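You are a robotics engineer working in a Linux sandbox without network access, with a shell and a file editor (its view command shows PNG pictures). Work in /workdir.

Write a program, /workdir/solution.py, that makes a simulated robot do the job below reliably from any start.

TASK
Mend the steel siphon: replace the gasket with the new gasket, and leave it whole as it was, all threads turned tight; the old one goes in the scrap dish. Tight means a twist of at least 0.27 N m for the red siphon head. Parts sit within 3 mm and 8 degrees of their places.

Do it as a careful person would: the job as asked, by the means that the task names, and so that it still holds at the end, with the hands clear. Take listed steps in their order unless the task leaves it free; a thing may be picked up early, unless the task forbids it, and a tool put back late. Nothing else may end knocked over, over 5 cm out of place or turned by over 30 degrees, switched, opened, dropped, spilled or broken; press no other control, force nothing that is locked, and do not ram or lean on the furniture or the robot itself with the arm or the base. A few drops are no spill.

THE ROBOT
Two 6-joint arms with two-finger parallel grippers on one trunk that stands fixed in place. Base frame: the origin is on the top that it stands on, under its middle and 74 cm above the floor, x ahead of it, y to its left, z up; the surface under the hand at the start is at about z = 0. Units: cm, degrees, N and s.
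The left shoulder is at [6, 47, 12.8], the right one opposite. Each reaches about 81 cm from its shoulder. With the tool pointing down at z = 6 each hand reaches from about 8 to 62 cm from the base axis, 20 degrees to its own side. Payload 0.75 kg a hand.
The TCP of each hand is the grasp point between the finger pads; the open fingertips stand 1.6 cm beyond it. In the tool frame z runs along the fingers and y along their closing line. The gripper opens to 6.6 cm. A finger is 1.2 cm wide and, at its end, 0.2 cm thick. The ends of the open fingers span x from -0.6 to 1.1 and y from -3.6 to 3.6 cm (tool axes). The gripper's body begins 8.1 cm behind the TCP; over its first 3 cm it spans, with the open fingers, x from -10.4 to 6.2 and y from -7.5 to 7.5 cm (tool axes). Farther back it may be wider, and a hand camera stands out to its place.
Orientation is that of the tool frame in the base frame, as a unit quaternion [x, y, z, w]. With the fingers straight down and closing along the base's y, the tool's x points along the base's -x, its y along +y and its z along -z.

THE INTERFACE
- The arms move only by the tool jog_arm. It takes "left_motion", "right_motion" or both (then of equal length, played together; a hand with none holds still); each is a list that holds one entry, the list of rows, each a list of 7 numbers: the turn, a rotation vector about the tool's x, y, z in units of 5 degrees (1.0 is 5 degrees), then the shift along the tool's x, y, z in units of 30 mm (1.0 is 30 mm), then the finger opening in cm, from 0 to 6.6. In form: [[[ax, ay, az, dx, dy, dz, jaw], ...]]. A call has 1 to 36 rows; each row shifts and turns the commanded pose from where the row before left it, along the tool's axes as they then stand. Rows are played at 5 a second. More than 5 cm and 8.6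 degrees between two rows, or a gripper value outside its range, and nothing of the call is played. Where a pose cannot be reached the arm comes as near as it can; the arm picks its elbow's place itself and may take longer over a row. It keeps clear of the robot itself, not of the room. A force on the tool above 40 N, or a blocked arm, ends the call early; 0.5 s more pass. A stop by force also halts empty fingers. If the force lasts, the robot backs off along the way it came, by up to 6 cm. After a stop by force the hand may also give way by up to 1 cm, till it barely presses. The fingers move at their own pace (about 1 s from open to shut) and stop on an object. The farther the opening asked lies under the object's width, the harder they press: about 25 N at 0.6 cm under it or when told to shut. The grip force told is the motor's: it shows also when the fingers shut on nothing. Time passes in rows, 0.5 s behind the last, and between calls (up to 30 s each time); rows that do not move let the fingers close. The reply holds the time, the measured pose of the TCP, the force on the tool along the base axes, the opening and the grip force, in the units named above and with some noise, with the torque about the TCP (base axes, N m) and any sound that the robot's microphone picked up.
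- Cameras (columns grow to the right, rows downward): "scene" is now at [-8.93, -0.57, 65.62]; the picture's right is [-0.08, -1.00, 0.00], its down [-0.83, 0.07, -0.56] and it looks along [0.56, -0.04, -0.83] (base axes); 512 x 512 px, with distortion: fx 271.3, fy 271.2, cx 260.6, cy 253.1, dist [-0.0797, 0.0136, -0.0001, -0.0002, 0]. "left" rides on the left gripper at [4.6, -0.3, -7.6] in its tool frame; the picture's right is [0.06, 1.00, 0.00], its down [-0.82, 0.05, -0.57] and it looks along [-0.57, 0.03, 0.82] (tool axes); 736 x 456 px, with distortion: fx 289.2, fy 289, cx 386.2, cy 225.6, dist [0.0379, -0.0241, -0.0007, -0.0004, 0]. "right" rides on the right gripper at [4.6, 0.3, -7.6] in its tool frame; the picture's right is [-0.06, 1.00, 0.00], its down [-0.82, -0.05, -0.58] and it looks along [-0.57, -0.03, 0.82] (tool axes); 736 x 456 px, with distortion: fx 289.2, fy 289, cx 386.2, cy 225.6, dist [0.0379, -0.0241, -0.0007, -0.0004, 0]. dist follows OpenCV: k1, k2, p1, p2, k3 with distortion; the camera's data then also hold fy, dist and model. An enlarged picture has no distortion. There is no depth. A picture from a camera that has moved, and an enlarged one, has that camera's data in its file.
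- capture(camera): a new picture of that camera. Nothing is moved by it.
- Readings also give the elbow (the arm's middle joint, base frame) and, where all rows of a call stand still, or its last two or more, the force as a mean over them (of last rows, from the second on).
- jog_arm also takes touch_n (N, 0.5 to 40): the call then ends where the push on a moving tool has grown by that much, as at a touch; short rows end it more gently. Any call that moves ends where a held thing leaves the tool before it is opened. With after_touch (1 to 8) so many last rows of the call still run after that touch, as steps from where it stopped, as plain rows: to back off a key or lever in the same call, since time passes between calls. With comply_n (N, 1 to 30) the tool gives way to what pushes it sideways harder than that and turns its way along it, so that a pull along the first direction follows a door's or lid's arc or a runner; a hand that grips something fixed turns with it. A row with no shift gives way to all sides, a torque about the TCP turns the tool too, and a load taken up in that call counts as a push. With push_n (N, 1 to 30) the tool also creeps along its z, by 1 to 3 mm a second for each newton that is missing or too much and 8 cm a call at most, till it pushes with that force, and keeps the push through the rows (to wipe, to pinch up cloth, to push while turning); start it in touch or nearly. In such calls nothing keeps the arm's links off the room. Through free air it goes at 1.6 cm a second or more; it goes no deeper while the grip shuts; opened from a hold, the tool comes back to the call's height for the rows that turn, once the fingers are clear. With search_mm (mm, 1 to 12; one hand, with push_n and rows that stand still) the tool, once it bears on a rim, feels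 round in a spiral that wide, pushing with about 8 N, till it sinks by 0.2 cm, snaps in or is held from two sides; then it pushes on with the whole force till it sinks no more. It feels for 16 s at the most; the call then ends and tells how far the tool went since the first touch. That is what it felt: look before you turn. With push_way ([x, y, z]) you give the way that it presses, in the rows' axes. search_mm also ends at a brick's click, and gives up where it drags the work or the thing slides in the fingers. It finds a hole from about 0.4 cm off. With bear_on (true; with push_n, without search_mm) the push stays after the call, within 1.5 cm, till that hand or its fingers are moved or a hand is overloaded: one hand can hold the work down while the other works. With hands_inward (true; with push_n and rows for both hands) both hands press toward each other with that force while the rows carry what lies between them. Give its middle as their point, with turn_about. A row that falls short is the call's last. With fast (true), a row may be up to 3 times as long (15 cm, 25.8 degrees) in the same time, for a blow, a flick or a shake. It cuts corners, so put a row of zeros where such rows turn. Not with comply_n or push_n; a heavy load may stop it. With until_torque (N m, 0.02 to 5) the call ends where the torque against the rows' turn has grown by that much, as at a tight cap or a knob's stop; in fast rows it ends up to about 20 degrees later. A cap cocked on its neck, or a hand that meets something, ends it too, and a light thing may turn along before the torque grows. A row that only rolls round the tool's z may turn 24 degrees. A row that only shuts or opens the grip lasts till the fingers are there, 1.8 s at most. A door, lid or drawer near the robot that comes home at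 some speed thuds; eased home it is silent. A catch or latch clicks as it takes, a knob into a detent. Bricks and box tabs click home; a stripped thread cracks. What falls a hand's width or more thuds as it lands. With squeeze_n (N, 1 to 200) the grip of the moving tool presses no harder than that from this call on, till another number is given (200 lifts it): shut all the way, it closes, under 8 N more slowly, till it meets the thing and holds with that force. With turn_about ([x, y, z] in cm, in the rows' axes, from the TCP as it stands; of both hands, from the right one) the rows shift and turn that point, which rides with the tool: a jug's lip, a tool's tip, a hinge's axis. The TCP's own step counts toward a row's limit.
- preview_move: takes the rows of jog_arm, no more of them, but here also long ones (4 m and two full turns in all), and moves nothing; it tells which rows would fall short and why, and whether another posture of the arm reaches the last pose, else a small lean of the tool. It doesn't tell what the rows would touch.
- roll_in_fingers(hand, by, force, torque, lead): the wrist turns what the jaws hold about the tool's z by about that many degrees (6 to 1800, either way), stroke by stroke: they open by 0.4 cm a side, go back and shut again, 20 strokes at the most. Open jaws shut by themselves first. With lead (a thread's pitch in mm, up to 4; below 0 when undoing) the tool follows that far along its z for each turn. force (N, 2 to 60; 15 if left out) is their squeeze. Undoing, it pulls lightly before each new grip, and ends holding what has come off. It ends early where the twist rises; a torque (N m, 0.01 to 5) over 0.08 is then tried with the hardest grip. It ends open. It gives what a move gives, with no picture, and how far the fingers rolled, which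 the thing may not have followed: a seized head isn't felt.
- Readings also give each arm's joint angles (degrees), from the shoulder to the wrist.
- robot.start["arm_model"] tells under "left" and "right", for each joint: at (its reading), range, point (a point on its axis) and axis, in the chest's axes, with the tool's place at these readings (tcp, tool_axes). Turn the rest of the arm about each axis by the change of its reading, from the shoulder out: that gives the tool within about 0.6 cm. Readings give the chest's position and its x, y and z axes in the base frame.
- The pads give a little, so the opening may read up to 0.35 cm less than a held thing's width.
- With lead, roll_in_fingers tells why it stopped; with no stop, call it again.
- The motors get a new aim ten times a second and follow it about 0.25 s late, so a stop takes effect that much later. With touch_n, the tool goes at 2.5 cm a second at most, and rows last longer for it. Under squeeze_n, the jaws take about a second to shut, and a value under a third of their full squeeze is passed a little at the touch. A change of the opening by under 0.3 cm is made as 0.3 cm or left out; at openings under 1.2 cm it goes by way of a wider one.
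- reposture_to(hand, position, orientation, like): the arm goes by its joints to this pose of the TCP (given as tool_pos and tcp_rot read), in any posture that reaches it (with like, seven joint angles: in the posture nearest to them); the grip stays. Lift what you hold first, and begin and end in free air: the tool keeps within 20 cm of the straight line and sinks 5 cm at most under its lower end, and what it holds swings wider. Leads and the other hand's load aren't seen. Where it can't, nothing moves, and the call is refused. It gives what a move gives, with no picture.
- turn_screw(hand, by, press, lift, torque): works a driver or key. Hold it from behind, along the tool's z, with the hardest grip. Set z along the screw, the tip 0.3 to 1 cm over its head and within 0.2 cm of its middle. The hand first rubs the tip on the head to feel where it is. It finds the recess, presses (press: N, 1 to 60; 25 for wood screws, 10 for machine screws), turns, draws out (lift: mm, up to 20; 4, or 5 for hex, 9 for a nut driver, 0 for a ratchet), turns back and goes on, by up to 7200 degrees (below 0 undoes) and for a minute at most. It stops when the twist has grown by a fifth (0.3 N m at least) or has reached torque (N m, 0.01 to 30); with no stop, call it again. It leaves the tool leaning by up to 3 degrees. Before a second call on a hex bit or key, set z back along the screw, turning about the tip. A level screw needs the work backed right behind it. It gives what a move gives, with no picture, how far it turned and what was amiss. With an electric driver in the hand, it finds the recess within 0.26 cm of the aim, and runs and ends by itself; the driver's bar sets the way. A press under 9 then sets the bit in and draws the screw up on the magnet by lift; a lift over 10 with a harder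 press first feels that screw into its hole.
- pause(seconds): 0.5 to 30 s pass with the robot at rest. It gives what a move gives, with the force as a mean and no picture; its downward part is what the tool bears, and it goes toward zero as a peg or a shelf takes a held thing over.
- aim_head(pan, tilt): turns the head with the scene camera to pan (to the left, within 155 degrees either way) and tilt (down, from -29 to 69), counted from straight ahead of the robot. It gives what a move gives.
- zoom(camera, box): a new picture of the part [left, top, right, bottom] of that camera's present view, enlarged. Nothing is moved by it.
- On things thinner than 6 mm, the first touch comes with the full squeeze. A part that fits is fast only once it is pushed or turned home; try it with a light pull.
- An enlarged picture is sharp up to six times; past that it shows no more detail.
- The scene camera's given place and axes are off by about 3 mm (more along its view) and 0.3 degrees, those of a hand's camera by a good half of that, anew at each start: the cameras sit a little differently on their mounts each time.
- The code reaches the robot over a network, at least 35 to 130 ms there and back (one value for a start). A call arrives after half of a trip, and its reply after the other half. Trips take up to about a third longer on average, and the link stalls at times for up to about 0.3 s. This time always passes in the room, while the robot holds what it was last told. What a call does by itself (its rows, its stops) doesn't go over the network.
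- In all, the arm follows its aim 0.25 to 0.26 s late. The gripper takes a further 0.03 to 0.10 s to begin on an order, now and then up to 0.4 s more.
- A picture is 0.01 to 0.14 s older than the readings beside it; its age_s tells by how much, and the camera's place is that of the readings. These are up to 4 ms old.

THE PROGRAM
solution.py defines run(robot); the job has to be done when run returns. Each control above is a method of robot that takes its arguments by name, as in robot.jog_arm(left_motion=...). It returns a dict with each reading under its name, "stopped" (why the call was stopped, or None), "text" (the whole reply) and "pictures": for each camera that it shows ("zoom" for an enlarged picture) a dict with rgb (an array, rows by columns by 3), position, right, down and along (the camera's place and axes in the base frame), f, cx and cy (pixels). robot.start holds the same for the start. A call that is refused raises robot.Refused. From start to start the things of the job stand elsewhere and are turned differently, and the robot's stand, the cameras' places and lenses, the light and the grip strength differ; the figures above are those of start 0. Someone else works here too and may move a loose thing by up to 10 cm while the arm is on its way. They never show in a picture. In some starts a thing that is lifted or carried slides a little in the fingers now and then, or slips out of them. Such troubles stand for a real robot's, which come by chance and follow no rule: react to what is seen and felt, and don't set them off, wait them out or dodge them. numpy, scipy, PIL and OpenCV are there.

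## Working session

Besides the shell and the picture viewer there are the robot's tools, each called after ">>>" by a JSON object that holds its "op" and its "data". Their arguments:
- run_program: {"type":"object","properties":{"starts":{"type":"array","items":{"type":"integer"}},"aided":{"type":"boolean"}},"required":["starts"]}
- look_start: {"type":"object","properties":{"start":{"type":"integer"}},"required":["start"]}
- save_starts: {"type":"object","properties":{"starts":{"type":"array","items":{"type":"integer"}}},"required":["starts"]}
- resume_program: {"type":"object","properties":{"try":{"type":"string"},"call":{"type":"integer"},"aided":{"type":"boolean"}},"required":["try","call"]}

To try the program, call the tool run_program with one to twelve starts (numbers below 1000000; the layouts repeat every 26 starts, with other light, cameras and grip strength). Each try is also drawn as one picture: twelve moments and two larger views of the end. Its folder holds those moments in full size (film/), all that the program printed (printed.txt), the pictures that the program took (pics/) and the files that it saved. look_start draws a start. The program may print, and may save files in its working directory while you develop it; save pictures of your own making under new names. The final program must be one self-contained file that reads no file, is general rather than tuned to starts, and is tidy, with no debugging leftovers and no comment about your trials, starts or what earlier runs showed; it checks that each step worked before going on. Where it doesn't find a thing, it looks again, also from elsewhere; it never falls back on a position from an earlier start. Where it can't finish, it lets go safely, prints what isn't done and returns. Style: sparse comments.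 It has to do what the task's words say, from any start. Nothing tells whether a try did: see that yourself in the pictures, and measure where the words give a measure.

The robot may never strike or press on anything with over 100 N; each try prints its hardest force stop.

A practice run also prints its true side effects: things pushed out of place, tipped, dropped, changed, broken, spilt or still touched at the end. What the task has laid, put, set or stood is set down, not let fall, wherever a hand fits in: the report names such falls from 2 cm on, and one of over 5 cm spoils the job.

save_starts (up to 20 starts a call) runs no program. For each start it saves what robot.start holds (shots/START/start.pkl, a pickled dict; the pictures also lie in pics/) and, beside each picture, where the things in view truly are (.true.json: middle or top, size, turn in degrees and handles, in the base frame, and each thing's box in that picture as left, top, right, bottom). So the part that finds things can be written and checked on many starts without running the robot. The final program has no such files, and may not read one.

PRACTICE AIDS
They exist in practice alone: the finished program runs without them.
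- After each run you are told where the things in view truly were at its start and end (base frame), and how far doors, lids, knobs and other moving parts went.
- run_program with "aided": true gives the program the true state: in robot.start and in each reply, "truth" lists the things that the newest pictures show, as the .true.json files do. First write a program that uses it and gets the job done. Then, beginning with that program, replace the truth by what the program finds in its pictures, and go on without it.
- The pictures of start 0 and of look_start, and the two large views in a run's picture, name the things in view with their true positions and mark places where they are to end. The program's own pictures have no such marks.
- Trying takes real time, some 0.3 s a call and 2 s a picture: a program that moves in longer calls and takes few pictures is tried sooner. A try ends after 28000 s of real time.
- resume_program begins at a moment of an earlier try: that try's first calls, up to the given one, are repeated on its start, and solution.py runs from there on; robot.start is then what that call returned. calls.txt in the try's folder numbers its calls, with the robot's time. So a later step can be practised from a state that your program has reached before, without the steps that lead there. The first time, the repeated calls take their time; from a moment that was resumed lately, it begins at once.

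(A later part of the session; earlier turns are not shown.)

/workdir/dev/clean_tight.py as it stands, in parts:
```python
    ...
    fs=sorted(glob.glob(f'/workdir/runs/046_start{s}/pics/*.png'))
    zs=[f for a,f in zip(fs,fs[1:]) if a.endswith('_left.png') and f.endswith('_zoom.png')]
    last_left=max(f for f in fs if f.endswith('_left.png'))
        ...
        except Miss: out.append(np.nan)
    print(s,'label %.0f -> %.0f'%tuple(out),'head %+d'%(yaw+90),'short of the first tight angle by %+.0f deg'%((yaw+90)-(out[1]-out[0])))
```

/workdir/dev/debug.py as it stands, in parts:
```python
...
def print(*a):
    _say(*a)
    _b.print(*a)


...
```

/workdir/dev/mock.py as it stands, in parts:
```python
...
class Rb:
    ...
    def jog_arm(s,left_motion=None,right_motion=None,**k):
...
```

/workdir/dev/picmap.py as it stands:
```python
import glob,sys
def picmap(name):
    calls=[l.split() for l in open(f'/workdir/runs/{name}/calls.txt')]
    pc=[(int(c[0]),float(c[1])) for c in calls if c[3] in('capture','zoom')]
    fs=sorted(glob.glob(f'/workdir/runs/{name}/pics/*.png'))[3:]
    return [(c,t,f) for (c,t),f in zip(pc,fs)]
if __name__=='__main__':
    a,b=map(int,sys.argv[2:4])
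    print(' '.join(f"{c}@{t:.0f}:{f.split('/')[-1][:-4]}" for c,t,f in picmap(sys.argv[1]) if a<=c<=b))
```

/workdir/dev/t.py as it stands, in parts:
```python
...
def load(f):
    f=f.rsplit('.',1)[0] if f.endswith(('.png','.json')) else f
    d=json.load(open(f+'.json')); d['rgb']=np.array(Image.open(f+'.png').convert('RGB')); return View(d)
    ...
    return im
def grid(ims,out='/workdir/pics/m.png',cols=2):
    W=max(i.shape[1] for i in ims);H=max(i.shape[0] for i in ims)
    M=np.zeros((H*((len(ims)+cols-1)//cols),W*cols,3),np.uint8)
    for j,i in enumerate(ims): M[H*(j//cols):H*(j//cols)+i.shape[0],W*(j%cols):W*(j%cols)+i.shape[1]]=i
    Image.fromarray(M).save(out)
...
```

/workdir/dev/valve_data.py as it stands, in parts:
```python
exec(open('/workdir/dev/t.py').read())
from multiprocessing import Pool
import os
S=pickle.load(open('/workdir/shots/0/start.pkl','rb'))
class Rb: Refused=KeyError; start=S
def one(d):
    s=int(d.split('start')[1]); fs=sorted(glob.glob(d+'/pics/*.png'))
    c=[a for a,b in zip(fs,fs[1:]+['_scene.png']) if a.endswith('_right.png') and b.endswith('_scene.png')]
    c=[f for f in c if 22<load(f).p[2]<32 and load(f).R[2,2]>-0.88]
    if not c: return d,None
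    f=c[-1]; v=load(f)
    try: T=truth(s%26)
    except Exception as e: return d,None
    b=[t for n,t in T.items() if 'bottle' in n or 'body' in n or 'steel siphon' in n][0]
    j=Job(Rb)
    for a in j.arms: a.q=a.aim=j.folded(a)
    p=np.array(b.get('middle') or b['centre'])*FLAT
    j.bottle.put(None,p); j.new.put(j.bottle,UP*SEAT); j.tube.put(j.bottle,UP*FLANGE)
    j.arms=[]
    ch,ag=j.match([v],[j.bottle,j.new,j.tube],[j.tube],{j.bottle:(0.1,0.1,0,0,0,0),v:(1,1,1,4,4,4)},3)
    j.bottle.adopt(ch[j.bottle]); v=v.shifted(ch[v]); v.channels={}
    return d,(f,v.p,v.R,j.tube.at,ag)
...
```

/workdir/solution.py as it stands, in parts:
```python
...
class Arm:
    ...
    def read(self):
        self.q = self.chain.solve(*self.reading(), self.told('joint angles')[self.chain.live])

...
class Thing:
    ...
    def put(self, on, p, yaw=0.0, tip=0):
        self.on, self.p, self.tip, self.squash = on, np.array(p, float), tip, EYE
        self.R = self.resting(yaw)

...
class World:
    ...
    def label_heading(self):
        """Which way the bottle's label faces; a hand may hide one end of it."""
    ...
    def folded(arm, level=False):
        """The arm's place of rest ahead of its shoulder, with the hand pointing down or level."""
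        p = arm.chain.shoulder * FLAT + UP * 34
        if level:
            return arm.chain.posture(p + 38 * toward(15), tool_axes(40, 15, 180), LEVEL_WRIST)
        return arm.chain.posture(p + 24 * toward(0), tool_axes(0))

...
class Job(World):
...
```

>>> {"op": "run_program", "data": {"starts": [201,184,185,186,187,188,189,190,191,192,193,194]}}

```text
start 201: the program ran to its end; ended at 1028 s after 753 calls; force stops 0; side effects: none; picture: runs/065_start201/film.png
truly, at the start (base frame, cm): new gasket middle [21.7, 18.1, 0.8], turned -74.0 degrees; red siphon head middle [30.6, 4.5, 21.1], turned -90.0 degrees; scrap dish top [15.9, -10.8, 0.4], turned -81.0 degrees; steel siphon bottle middle [30.6, 5.0, 9.3], turned -90.0 degrees; tube stand middle [35.6, 25.0, 3.8], turned -90.0 degrees
truly, at the end (base frame, cm): red siphon head middle [30.3, 5.1, 21.1], turned -90.0 degrees; gasket middle [16.2, -11.0, 1.2], turned 172.0 degrees; scrap dish top [15.9, -10.8, 0.4], turned -81.0 degrees; leaflet middle [59.2, 43.4, 13.3], turned -92.0 degrees; tube stand middle [35.6, 25.0, 3.8], turned -90.0 degrees
While taking the head off: the head did not show as expected.
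While taking the head off: the head slipped out of the left hand.
While fitting the new gasket: the new gasket did not show as expected.
The gasket is replaced, the head is tight and the old gasket is in the dish.

start 184: the program ran to its end; ended at 925 s after 654 calls; force stops 0; side effects: none; picture: runs/065_start184/film.png
truly, at the start (base frame, cm): new gasket middle [17.9, 27.2, 0.8], turned 113.0 degrees; red siphon head middle [30.6, 9.5, 21.1], turned -90.0 degrees; scrap dish top [13.0, -9.7, 0.4], turned -92.0 degrees; steel siphon bottle middle [30.6, 10.0, 9.3], turned -90.0 degrees; tube stand middle [35.6, 30.0, 3.8], turned -90.0 degrees; leaflet middle [55.7, 42.3, 13.3], turned -84.0 degrees
truly, at the end (base frame, cm): red siphon head middle [30.6, 9.6, 21.1], turned -87.0 degrees; gasket middle [12.9, -9.7, 1.2], turned 120.0 degrees; scrap dish top [13.1, -9.6, 0.4], turned -92.0 degrees; leaflet middle [55.7, 42.3, 13.3], turned -84.0 degrees; tube stand middle [35.6, 30.0, 3.8], turned -90.0 degrees
The gasket is replaced, the head is tight and the old gasket is in the dish.

start 185: the program ran to its end; ended at 979 s after 655 calls; force stops 0; side effects: none; picture: runs/065_start185/film.png
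truly, at the start (base frame, cm): new gasket middle [4.9, 20.2, 0.8], turned -54.0 degrees; red siphon head middle [20.6, 9.5, 21.1], turned -90.0 degrees; scrap dish top [20.2, -22.3, 0.4], turned -89.0 degrees; steel siphon bottle middle [20.6, 10.0, 9.3], turned -90.0 degrees; tube stand middle [25.6, 30.0, 3.8], turned -90.0 degrees; leaflet middle [45.9, 32.8, 13.3], turned -100.0 degrees; scrap dish middle [20.2, -22.3, 1.3], turned -89.0 degrees
truly, at the end (base frame, cm): red siphon head middle [20.7, 9.5, 21.1], turned -90.0 degrees; gasket middle [20.3, -22.6, 1.2], turned 134.0 degrees; scrap dish top [20.3, -22.3, 0.4], turned -89.0 degrees; leaflet middle [45.9, 32.8, 13.3], turned -100.0 degrees; tube stand middle [25.6, 30.0, 3.8], turned -90.0 degrees; scrap dish middle [20.3, -22.3, 1.3], turned -89.0 degrees
While fitting the new gasket: the new gasket did not show as expected.
The gasket is replaced, the head is tight and the old gasket is in the dish.

start 186: the program ran to its end; ended at 990 s after 695 calls; force stops 0; side effects: none; picture: runs/065_start186/film.png
truly, at the start (base frame, cm): new gasket middle [29.9, 18.2, 0.8], turned -175.0 degrees; red siphon head middle [20.6, 9.5, 21.1], turned -90.0 degrees; scrap dish top [20.6, -22.8, 0.4], turned -107.0 degrees; steel siphon bottle middle [20.6, 10.0, 9.3], turned -90.0 degrees; tube stand middle [25.6, 30.0, 3.8], turned -90.0 degrees; leaflet middle [46.7, 43.7, 13.3], turned -92.0 degrees; scrap dish middle [20.6, -22.8, 1.3], turned -107.0 degrees
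truly, at the end (base frame, cm): red siphon head middle [21.0, 9.5, 21.1], turned -87.0 degrees; gasket middle [20.2, -22.6, 1.2], turned 113.0 degrees; scrap dish top [20.6, -22.8, 0.4], turned -107.0 degrees; leaflet middle [46.7, 43.7, 13.3], turned -92.0 degrees; tube stand middle [25.6, 30.0, 3.8], turned -90.0 degrees; scrap dish middle [20.6, -22.8, 1.3], turned -107.0 degrees
While putting the old gasket in the dish: the old gasket did not show as expected.
The gasket is replaced, the head is tight and the old gasket is in the dish.

start 187: the program ran to its end; ended at 1065 s after 700 calls; force stops 0; side effects: none; picture: runs/065_start187/film.png
truly, at the start (base frame, cm): new gasket middle [9.5, 18.8, 0.8], turned 98.0 degrees; red siphon head middle [20.6, 9.5, 21.1], turned -90.0 degrees; scrap dish top [16.2, -15.1, 0.4], turned -66.0 degrees; tube stand middle [25.6, 30.0, 3.8], turned -90.0 degrees; leaflet middle [42.3, 50.6, 13.3], turned -90.0 degrees; steel siphon bottle middle [20.6, 10.0, 9.3], turned -90.0 degrees
truly, at the end (base frame, cm): red siphon head middle [20.6, 9.8, 21.1], turned -88.0 degrees; gasket middle [16.2, -14.9, 1.2], turned -101.0 degrees; scrap dish top [16.3, -15.0, 0.4], turned -66.0 degrees; leaflet middle [42.3, 50.6, 13.3], turned -90.0 degrees; tube stand middle [25.6, 30.0, 3.8], turned -90.0 degrees
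While putting the head on: the head did not show as expected.
The gasket is replaced, the head is tight and the old gasket is in the dish.

start 188: the program ran to its end; ended at 961 s after 658 calls; force stops 0; side effects: none; picture: runs/065_start188/film.png
truly, at the start (base frame, cm): new gasket middle [10.8, 1.3, 0.8], turned 77.0 degrees; red siphon head middle [20.6, -0.5, 21.1], turned -90.0 degrees; scrap dish top [0.1, -16.2, 0.4], turned -92.0 degrees; leaflet middle [45.3, 31.0, 13.3], turned -100.0 degrees; steel siphon bottle middle [20.6, 0.0, 9.3], turned -90.0 degrees; tube stand middle [25.6, 20.0, 3.8], turned -90.0 degrees
truly, at the end (base frame, cm): red siphon head middle [20.7, -0.3, 21.1], turned -86.0 degrees; gasket middle [0.3, -16.6, 1.2], turned 165.0 degrees; scrap dish top [0.1, -16.2, 0.4], turned -92.0 degrees; leaflet middle [45.3, 31.0, 13.3], turned -100.0 degrees; tube stand middle [25.6, 20.0, 3.8], turned -90.0 degrees
The gasket is replaced, the head is tight and the old gasket is in the dish.

start 189: the program ran to its end; ended at 1062 s after 703 calls; force stops 0; side effects: none; picture: runs/065_start189/film.png
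truly, at the start (base frame, cm): new gasket middle [21.5, 21.3, 0.8], turned 50.0 degrees; red siphon head middle [25.6, 9.5, 21.1], turned -90.0 degrees; scrap dish top [22.3, -11.4, 0.4], turned -124.0 degrees; steel siphon bottle middle [25.6, 10.0, 9.3], turned -90.0 degrees; tube stand middle [30.6, 30.0, 3.8], turned -90.0 degrees; leaflet middle [49.4, 49.3, 13.3], turned -86.0 degrees
truly, at the end (base frame, cm): red siphon head middle [25.5, 9.8, 21.1], turned -88.0 degrees; gasket middle [22.3, -11.3, 1.2], turned -85.0 degrees; scrap dish top [22.3, -11.4, 0.4], turned -124.0 degrees; leaflet middle [49.4, 49.3, 13.3], turned -86.0 degrees; tube stand middle [30.6, 30.0, 3.8], turned -90.0 degrees
While putting the head on: the head did not show as expected.
The gasket is replaced, the head is tight and the old gasket is in the dish.

start 190: the program ran to its end; ended at 928 s after 671 calls; force stops 0; side effects: none; picture: runs/065_start190/film.png
truly, at the start (base frame, cm): new gasket middle [24.8, 36.4, 0.8], turned -150.0 degrees; red siphon head middle [25.6, 4.5, 21.1], turned -90.0 degrees; scrap dish top [21.3, -14.0, 0.4], turned -71.0 degrees; tube stand middle [30.6, 25.0, 3.8], turned -90.0 degrees; steel siphon bottle middle [25.6, 5.0, 9.3], turned -90.0 degrees; leaflet middle [50.9, 40.4, 13.3], turned -81.0 degrees
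truly, at the end (base frame, cm): red siphon head middle [25.6, 4.7, 21.1], turned -92.0 degrees; gasket middle [21.3, -13.9, 1.2], turned 136.0 degrees; scrap dish top [21.3, -14.0, 0.4], turned -71.0 degrees; leaflet middle [50.9, 40.4, 13.3], turned -81.0 degrees; tube stand middle [30.6, 25.0, 3.8], turned -90.0 degrees
The gasket is replaced, the head is tight and the old gasket is in the dish.

start 191: the program ran to its end; ended at 874 s after 635 calls; force stops 0; side effects: none; picture: runs/065_start191/film.png
truly, at the start (base frame, cm): new gasket middle [14.3, 20.9, 0.8], turned 16.0 degrees; red siphon head middle [30.6, 9.5, 21.1], turned -90.0 degrees; scrap dish top [11.9, -12.7, 0.4], turned -76.0 degrees; steel siphon bottle middle [30.6, 10.0, 9.3], turned -90.0 degrees; tube stand middle [35.6, 30.0, 3.8], turned -90.0 degrees
truly, at the end (base frame, cm): red siphon head middle [30.6, 9.8, 21.1], turned -79.0 degrees; gasket middle [12.0, -13.1, 1.2], turned -93.0 degrees; scrap dish top [11.9, -12.6, 0.4], turned -76.0 degrees; leaflet middle [54.7, 48.6, 13.3], turned -83.0 degrees; tube stand middle [35.6, 30.0, 3.8], turned -90.0 degrees
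The gasket is replaced, the head is tight and the old gasket is in the dish.

start 192: the program ran to its end; ended at 923 s after 598 calls; force stops 0; side effects: none; picture: runs/065_start192/film.png
truly, at the start (base frame, cm): new gasket middle [10.0, 25.7, 0.8], turned 48.0 degrees; red siphon head middle [30.6, 9.5, 21.1], turned -90.0 degrees; scrap dish top [23.2, -5.6, 0.4], turned -74.0 degrees; tube stand middle [35.6, 30.0, 3.8], turned -90.0 degrees; steel siphon bottle middle [30.6, 10.0, 9.3], turned -90.0 degrees; leaflet middle [55.4, 46.6, 13.3], turned -96.0 degrees
truly, at the end (base frame, cm): red siphon head middle [30.4, 9.4, 21.1], turned -93.0 degrees; gasket middle [22.9, -6.0, 1.2], turned -52.0 degrees; scrap dish top [23.2, -5.6, 0.4], turned -74.0 degrees; leaflet middle [55.4, 46.6, 13.3], turned -96.0 degrees; tube stand middle [35.6, 30.0, 3.8], turned -90.0 degrees
The gasket is replaced, the head is tight and the old gasket is in the dish.

start 193: the program ran to its end; ended at 1223 s after 824 calls; force stops 1, the hardest at 40 N; side effects: none; picture: runs/065_start193/film.png
truly, at the start (base frame, cm): new gasket middle [14.1, 22.3, 0.8], turned 47.0 degrees; red siphon head middle [30.6, 9.5, 21.1], turned -90.0 degrees; scrap dish top [26.3, -6.2, 0.4], turned -109.0 degrees; tube stand middle [35.6, 30.0, 3.8], turned -90.0 degrees; steel siphon bottle middle [30.6, 10.0, 9.3], turned -90.0 degrees; leaflet middle [54.6, 51.5, 13.3], turned -91.0 degrees
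truly, at the end (base frame, cm): red siphon head middle [30.6, 9.4, 21.1], turned -85.0 degrees; gasket middle [26.7, -6.0, 1.2], turned -60.0 degrees; scrap dish top [26.3, -6.2, 0.4], turned -109.0 degrees; leaflet middle [54.6, 51.5, 13.3], turned -91.0 degrees; tube stand middle [35.6, 30.0, 3.8], turned -90.0 degrees
While fitting the new gasket: the left arm stopped: stopped in row 2 (left hand): the force on the tool passed its limit at 40 N (the readings are from after the stop); the commanded pose is now the measured one.
While putting the head on: the head slipped out of the left hand.
While putting the head on: the head has been moved.
The gasket is replaced, the head is tight and the old gasket is in the dish.

start 194: the program ran to its end; ended at 893 s after 650 calls; force stops 0; side effects: none; picture: runs/065_start194/film.png
truly, at the start (base frame, cm): new gasket middle [18.8, 15.5, 0.8], turned -143.0 degrees; red siphon head middle [20.6, 4.5, 21.1], turned -90.0 degrees; scrap dish top [7.0, -21.4, 0.4], turned -102.0 degrees; steel siphon bottle middle [20.6, 5.0, 9.3], turned -90.0 degrees; tube stand middle [25.6, 25.0, 3.8], turned -90.0 degrees; leaflet middle [43.2, 38.6, 13.3], turned -85.0 degrees
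truly, at the end (base frame, cm): red siphon head middle [20.2, 4.4, 21.1], turned -106.0 degrees; gasket middle [7.4, -22.1, 1.2], turned -120.0 degrees; scrap dish top [7.0, -21.4, 0.4], turned -102.0 degrees; leaflet middle [43.2, 38.6, 13.3], turned -85.0 degrees; tube stand middle [25.6, 25.0, 3.8], turned -90.0 degrees
The gasket is replaced, the head is tight and the old gasket is in the dish.
```

```bash
cd /workdir; export OMP_NUM_THREADS=1; cmp solution.py dev/final_063.py && echo "solution.py is the tested build"; cat > /tmp/tight.py <<'E'
exec(open('/workdir/dev/t.py').read())
T={201:(30.3,5.6,-90),184:(30.6,10.1,-87),185:(20.7,10,-90),186:(21,10,-87),187:(20.6,10.3,-88),188:(20.7,0.2,-86),189:(25.5,10.3,-88),190:(25.6,5.2,-92),191:(30.5,10.3,-79),192:(30.4,9.9,-93),193:(30.6,9.9,-85),194:(20.3,4.9,-106)}
B={201:(30.6,5),184:(30.6,10),185:(20.6,10),186:(20.6,10),187:(20.6,10),188:(20.6,0),189:(25.6,10),190:(25.6,5),191:(30.6,10),192:(30.6,10),193:(30.6,10),194:(20.6,5)}
S=pickle.load(open('/workdir/shots/0/start.pkl','rb'))
class Rb: Refused=KeyError; start=S
for s,(x,y,yaw) in T.items():
    fs=sorted(glob.glob(f'/workdir/runs/065_start{s}/pics/*.png'))
    zs=[f for a,f in zip(fs,fs[1:]) if a.endswith('_left.png') and f.endswith('_zoom.png')]
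    out=[]
    for f,p in ((zs[0],B[s]),(zs[-1],(x,y))):
        j=Job(Rb)
        for a in j.arms: a.q=a.aim=j.folded(a)
        j.bottle.put(None,[*p,0]); v=load(f); j.overview=lambda *a,v=v: copy(v)
        try: out.append(j.label_heading()%360)
        except Miss: out.append(np.nan)
    print(s,zs[-1][-12:],'label %.0f -> %.0f'%tuple(out),'head %+d'%(yaw+90),'short of the first tight angle by %+.0f deg'%((yaw+90)-(out[1]-out[0])))
E
python3 /tmp/tight.py
cat > /tmp/v4.py <<'E'
exec(open('/workdir/dev/t.py').read())
ims=[]
for s in [201]+list(range(184,195)):
    fs=sorted(glob.glob(f'/workdir/runs/065_start{s}/pics/*.png'))
    c=[f for a,f,b in zip(fs,fs[1:],fs[2:]) if a.endswith('_left.png') and f.endswith('_zoom.png') and b.endswith('_zoom.png') and load(f).p[2]<45]
    a=cv2.resize(load(c[-3]).rgb,(368,228)); b=cv2.resize(load([f for f in fs if f.endswith('_scene.png')][-1]).rgb[60:400,90:430],(228,228))
    im=np.ascontiguousarray(np.hstack([a,b])); cv2.putText(im,str(s),(4,20),0,0.7,(0,255,0),2); ims.append(im)
grid(ims,'/workdir/pics/m.png',3)
E
python3 /tmp/v4.py
```

```text
solution.py is the tested build
201 755_zoom.png label 180 -> 180 head +0 short of the first tight angle by +0 deg
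184 656_zoom.png label 179 -> 178 head +3 short of the first tight angle by +4 deg
185 659_zoom.png label 179 -> 177 head +0 short of the first tight angle by +3 deg
186 679_zoom.png label 179 -> 177 head +3 short of the first tight angle by +4 deg
187 704_zoom.png label 179 -> 181 head +2 short of the first tight angle by +1 deg
188 659_zoom.png label 180 -> 182 head +4 short of the first tight angle by +2 deg
189 704_zoom.png label 180 -> 181 head +2 short of the first tight angle by +1 deg
190 675_zoom.png label 179 -> 179 head -2 short of the first tight angle by -2 deg
191 635_zoom.png label 179 -> 190 head +11 short of the first tight angle by +0 deg
192 605_zoom.png label 180 -> 180 head -3 short of the first tight angle by -2 deg
193 823_zoom.png label 179 -> 182 head +5 short of the first tight angle by +3 deg
194 647_zoom.png label 180 -> 180 head -16 short of the first tight angle by -16 deg
```

View /workdir/pics/m.png

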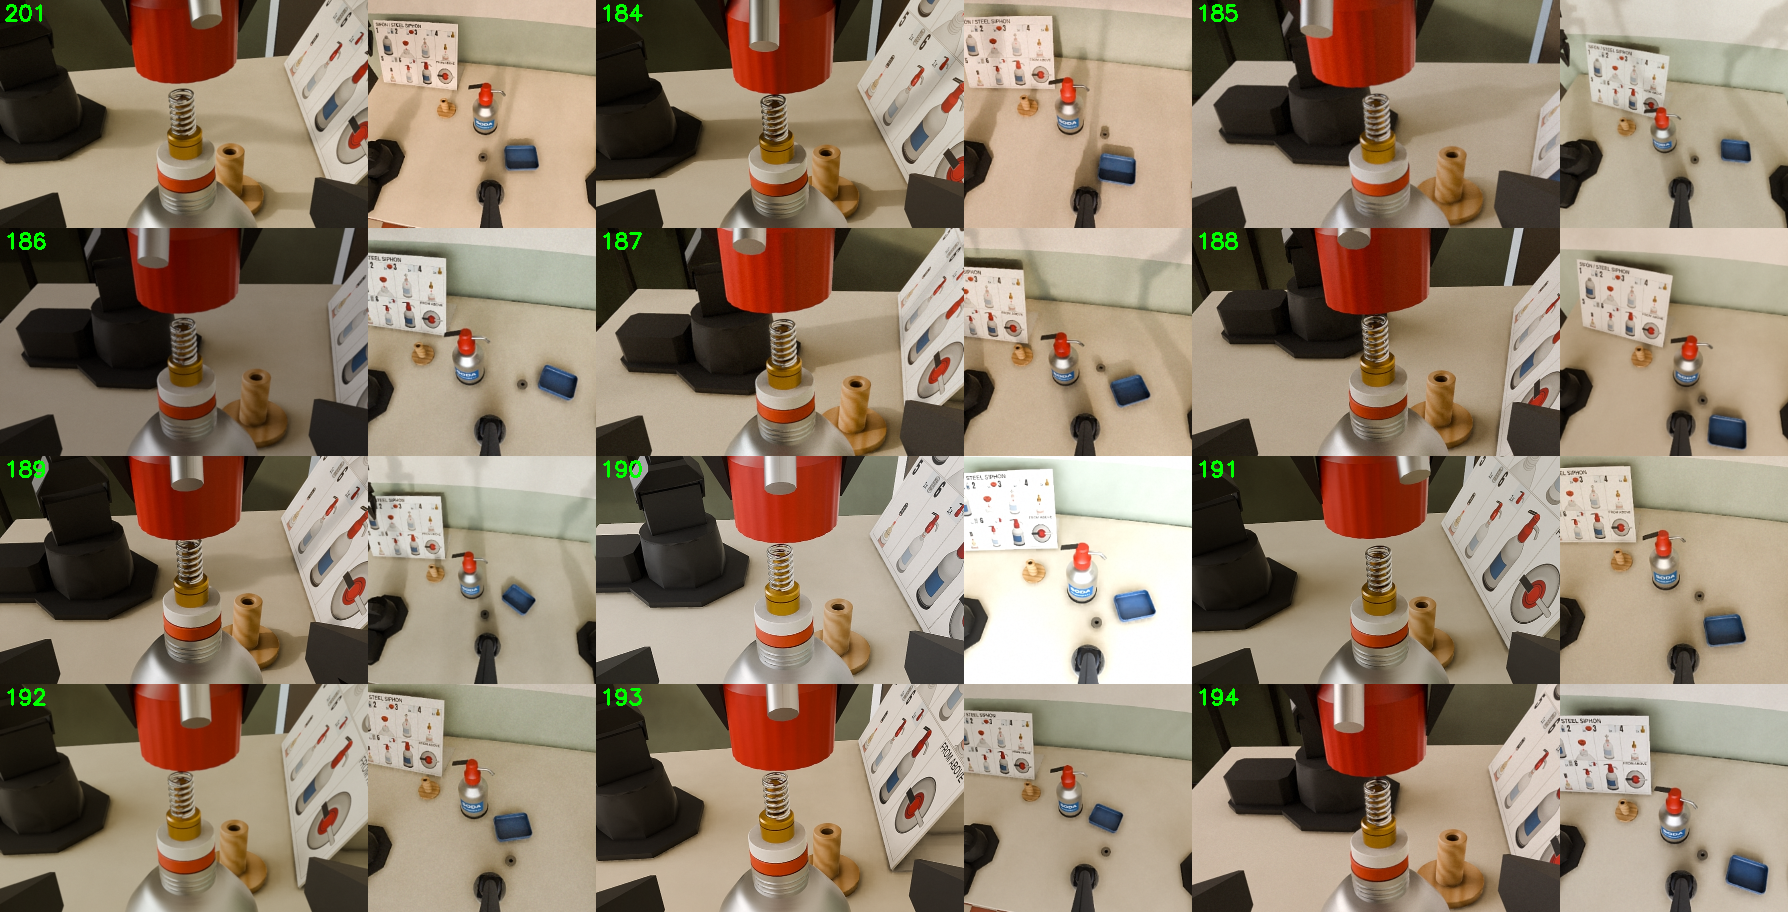

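View /workdir/runs/065_start193/film.png

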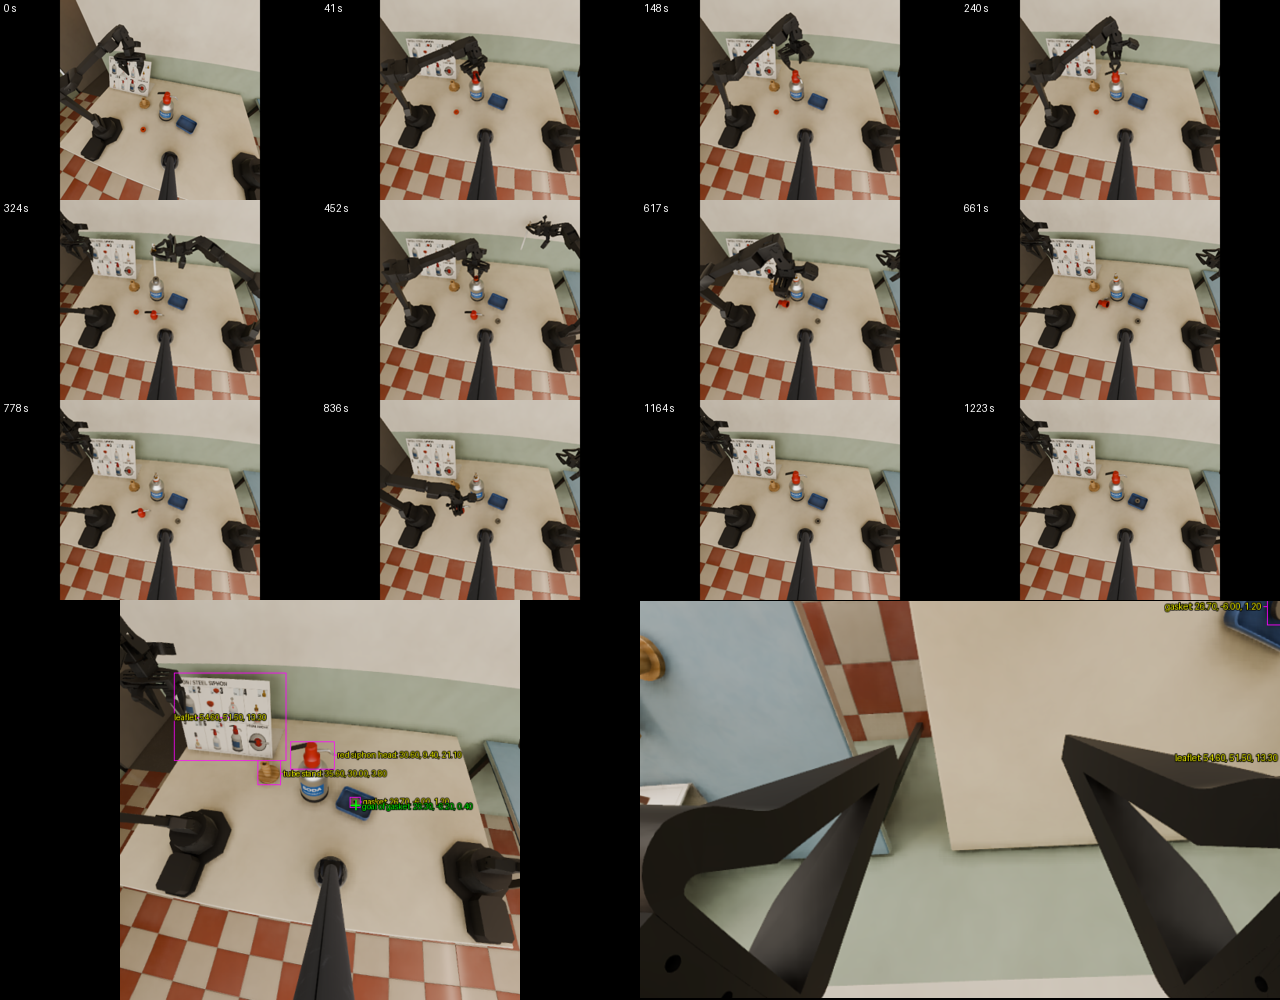

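```bash
cd /workdir; export OMP_NUM_THREADS=1; python3 dev/picmap.py 065_start194 520 660; echo; python3 dev/picmap.py 065_start193 290 400; echo; grep -n -i -v -E "^[0-9]+ [0-9.]+ s [a-z_]+$" runs/065_start193/calls.txt | head; ls runs/065_start193; cat > /tmp/t194.py <<'E'
exec(open('/workdir/dev/t.py').read())
S=pickle.load(open('/workdir/shots/0/start.pkl','rb'))
class Rb: Refused=KeyError; start=S
fs=sorted(glob.glob('/workdir/runs/065_start194/pics/*.png'))
zs=[f for a,f in zip(fs,fs[1:]) if a.endswith('_left.png') and f.endswith('_zoom.png') and load(f).p[2]>55]
for f in zs:
    j=Job(Rb)
    for a in j.arms: a.q=a.aim=j.folded(a)
    j.bottle.put(None,[20.5,5,0]); v=load(f); j.overview=lambda *a,v=v: copy(v)
    try: print(f[-12:-9],round(j.label_heading()%360),end='; ')
    except Miss: print(f[-12:-9],'-',end='; ')
sc=[f for f in fs if f.endswith('_scene.png')]
crop=lambda f: cv2.resize(load(f).rgb[130:300,170:340],(512,512),interpolation=cv2.INTER_CUBIC)
grid([crop(sc[1]),crop(sc[-1])]+[cv2.resize(load(f).rgb,(512,512)) for f in (zs[0],*zs[-3:])],'/workdir/pics/m.png',3)
E
python3 /tmp/t194.py
```

```text
530@731:571_left 531@731:572_zoom 550@762:592_left 551@762:593_zoom 570@792:613_left 571@793:614_zoom 602@822:646_left 603@822:647_zoom 607@829:651_scene 608@830:652_scene 609@832:653_scene 617@845:661_right 621@848:665_right 633@867:677_right 634@868:678_zoom 650@893:695_zoom

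296@422:330_left 301@427:335_left 316@448:351_left 317@448:352_zoom 323@454:359_left 324@454:360_zoom 340@474:376_left 362@500:399_scene 363@501:400_zoom 371@510:408_left 387@527:425_left 388@527:426_zoom 392@534:430_scene 393@535:431_zoom 399@543:437_right 400@543:438_zoom

calls.txt
film
film.png
pics
printed.txt
solution.py
027 179; 051 181; 074 182; 099 180; 124 181; 144 181; 161 182; 179 182; 201 -; 292 182; 301 133; 343 182; 350 182; 382 182; 513 182; 535 181; 556 180; 572 181; 593 180; 614 180; 647 180; 
```

View /workdir/pics/m.png

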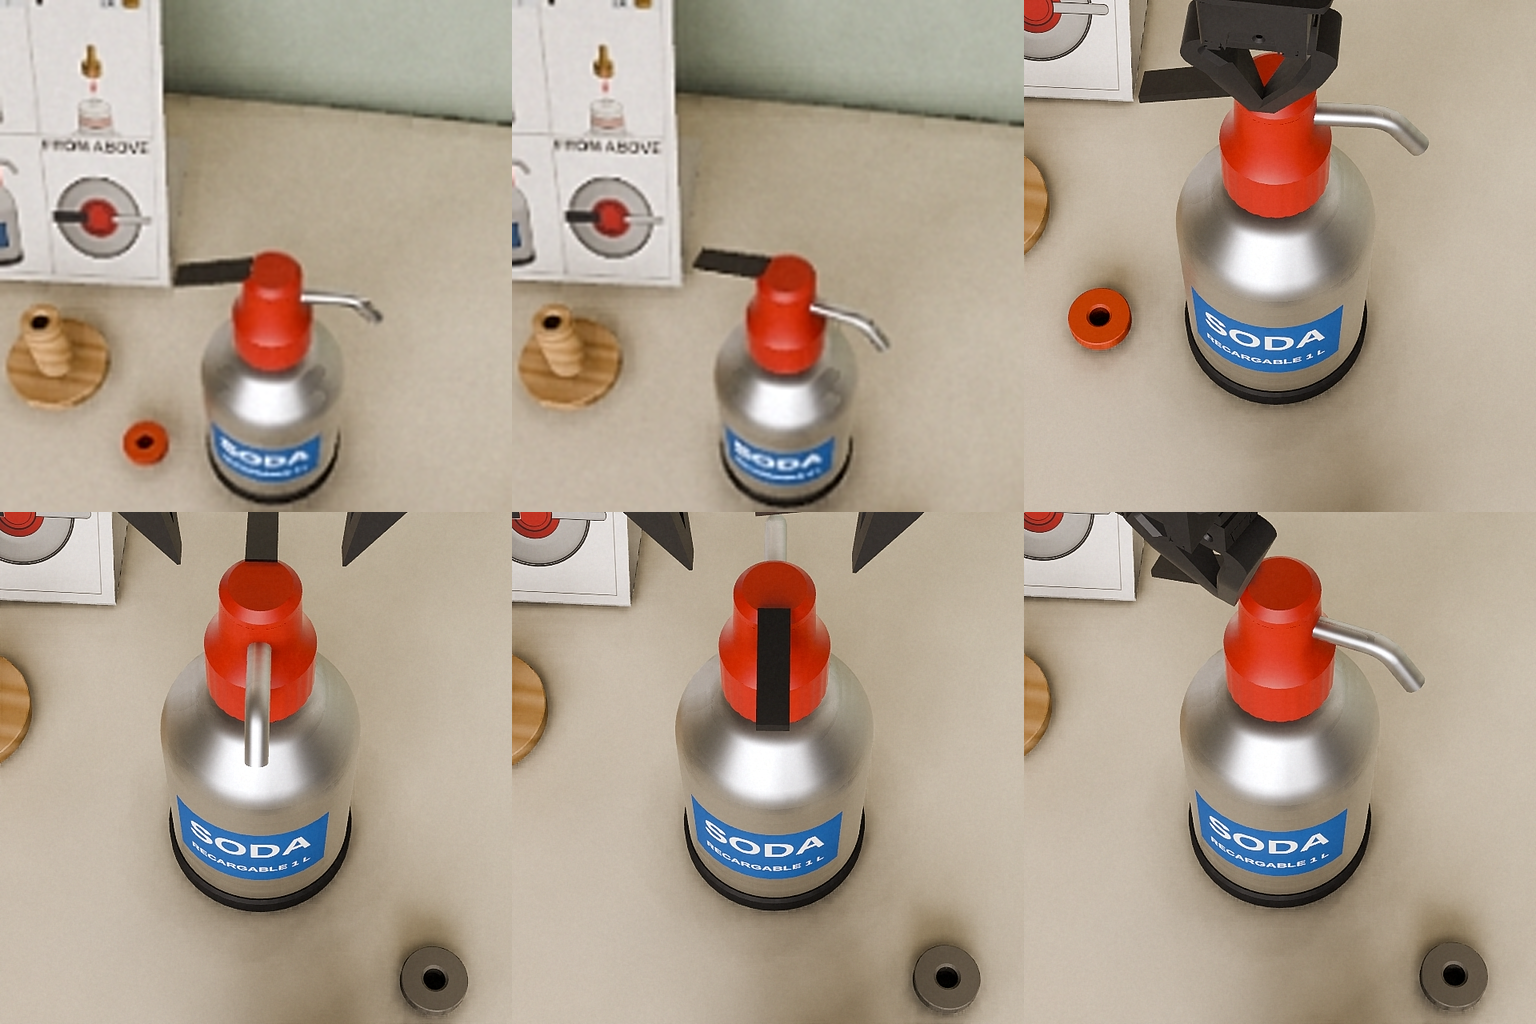

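```bash
cd /workdir; export OMP_NUM_THREADS=1; sed -n 570,603p runs/065_start194/calls.txt | awk '{printf "%s@%s:%s ",$1,$2,substr($4,1,3)}'; echo; python3 dev/picmap.py 065_start194 425 520; echo;  sed -n 455,492p runs/065_start194/calls.txt | awk '{printf "%s@%s:%s ",$1,$2,substr($4,1,3)}'; echo; echo 193; sed -n 340,364p runs/065_start193/calls.txt | awk '{printf "%s@%s:%s ",$1,$2,substr($4,1,3)}'
```

```text
570@792.2:cap 571@792.6:zoo 572@794.4:jog 573@795.7:jog 574@796.5:jog 575@797.2:jog 576@798.0:jog 577@799.3:jog 578@800.3:jog 579@803.2:jog 580@804.1:jog 581@804.8:jog 582@805.6:jog 583@806.3:jog 584@807.1:jog 585@807.9:jog 586@808.7:jog 587@809.4:jog 588@810.2:jog 589@811.0:jog 590@811.7:jog 591@812.4:jog 592@813.4:jog 593@814.5:jog 594@816.3:jog 595@817.3:jog 596@818.0:jog 597@819.0:jog 598@819.8:jog 599@820.5:jog 600@821.3:jog 601@822.0:jog 602@822.1:cap 603@822.5:zoo 
426@575:464_left 427@575:465_zoom 428@575:466_zoom 433@580:471_left 434@580:472_zoom 435@580:473_zoom 441@587:479_left 442@587:480_zoom 443@587:481_zoom 463@627:502_scene 469@638:508_left 473@641:512_left 474@641:513_zoom 494@672:534_left 495@672:535_zoom 514@702:555_left 515@703:556_zoom

455@613.5:jog 456@615.3:jog 457@616.2:jog 458@618.8:jog 459@621.2:rep 460@625.2:jog 461@626.0:jog 462@626.7:jog 463@626.7:cap 464@628.8:jog 465@635.9:jog 466@636.7:jog 467@637.4:jog 468@638.2:jog 469@638.2:cap 470@639.3:jog 471@640.0:jog 472@640.8:jog 473@640.8:cap 474@641.1:zoo 475@642.8:jog 476@644.1:jog 477@644.9:jog 478@645.6:jog 479@647.0:jog 480@647.9:jog 481@650.9:jog 482@653.9:jog 483@656.0:jog 484@657.0:jog 485@658.1:jog 486@659.9:jog 487@660.7:jog 488@667.8:jog 489@668.6:jog 490@669.3:jog 491@670.1:jog 492@670.8:jog 
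193
340@474.4:cap 341@476.4:jog 342@477.8:jog 343@478.6:jog 344@479.4:jog 345@480.2:jog 346@481.0:jog 347@482.3:jog 348@483.3:jog 349@484.3:jog 350@485.3:jog 351@486.3:jog 352@487.3:jog 353@489.3:jog 354@490.7:jog 355@492.7:jog 356@493.6:rep 357@494.4:jog 358@495.2:rep 359@496.0:jog 360@499.2:jog 361@500.0:jog 362@500.1:cap 363@501.2:zoo 364@502.3:jog 
```

```bash
cd /workdir; cat > solution.py <<'E'
import numpy as np
from scipy.spatial.transform import Rotation


def run(robot):
    a0 = robot.start['left_joint angles'][6]
    def say(r):
        z = Rotation.from_quat(r['left_tcp_rot']).as_matrix()[:, 2]
        t = -float(np.array(r['left_moment']) @ z)
        print(f"{abs(r['left_joint angles'][6] - a0):.0f}:{t:.2f}", end=' ')
        return t
    for _ in range(5):
        say(robot.jog_arm(left_motion=[[[0, 0, 1.6, 0, 0, 0, 0]]]))
    for _ in range(19):
        if say(robot.jog_arm(left_motion=[[[0, 0, 0.8, 0, 0, 0, 0]]])) > 0.85:
            break
E
```

```text
(no output)
```

>>> {"op": "resume_program", "data": {"try": "065_start194", "call": 578}}

```text
start 194: the program ran to its end; ended at 818 s after 24 calls; force stops 0; side effects: soda head is still touched; picture: runs/066_start194/film.png
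truly, at the start (base frame, cm): new gasket middle [18.8, 15.5, 0.8], turned -143.0 degrees; red siphon head middle [20.6, 4.5, 21.1], turned -90.0 degrees; scrap dish top [7.0, -21.4, 0.4], turned -102.0 degrees; steel siphon bottle middle [20.6, 5.0, 9.3], turned -90.0 degrees; tube stand middle [25.6, 25.0, 3.8], turned -90.0 degrees; leaflet middle [43.2, 38.6, 13.3], turned -85.0 degrees
truly, at the end (base frame, cm): new gasket middle [20.4, 4.9, 18.6], turned 115.0 degrees; red siphon head middle [20.2, 4.4, 21.1], turned -105.0 degrees; gasket middle [11.9, -6.2, 0.8], turned -179.0 degrees; scrap dish top [7.0, -21.4, 0.4], turned -102.0 degrees; steel siphon bottle middle [20.4, 4.9, 9.3], turned -89.0 degrees; tube stand middle [25.6, 25.0, 3.8], turned -90.0 degrees; scrap dish middle [7.0, -21.4, 1.3], turned -102.0 degrees; leaflet middle [43.2, 38.6, 13.3], turned -85.0 degrees
7:0.18 15:0.13 23:0.12 31:0.13 39:0.16 43:0.14 47:0.13 51:0.16 55:0.20 59:0.18 63:0.16 67:0.17 71:0.15 75:0.17 79:0.17 83:0.14 87:0.19 91:0.14 95:0.20 99:0.31 103:0.34 106:0.42 110:0.55 114:0.57
```

```bash
cd /workdir; cp dev/final_063.py solution.py
```

```text
(no output)
```

```bash
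cd /workdir; cmp solution.py dev/final_063.py && cmp solution.py runs/065_start194/solution.py && echo "solution.py is the build tried in the last twelve"; python3 -m py_compile solution.py && echo compiles; grep -n -E "open\(|pickle|json|truth|/workdir|imwrite" solution.py || echo "no file access, no aids"
```

```text
solution.py is the build tried in the last twelve
compiles
no file access, no aids
```

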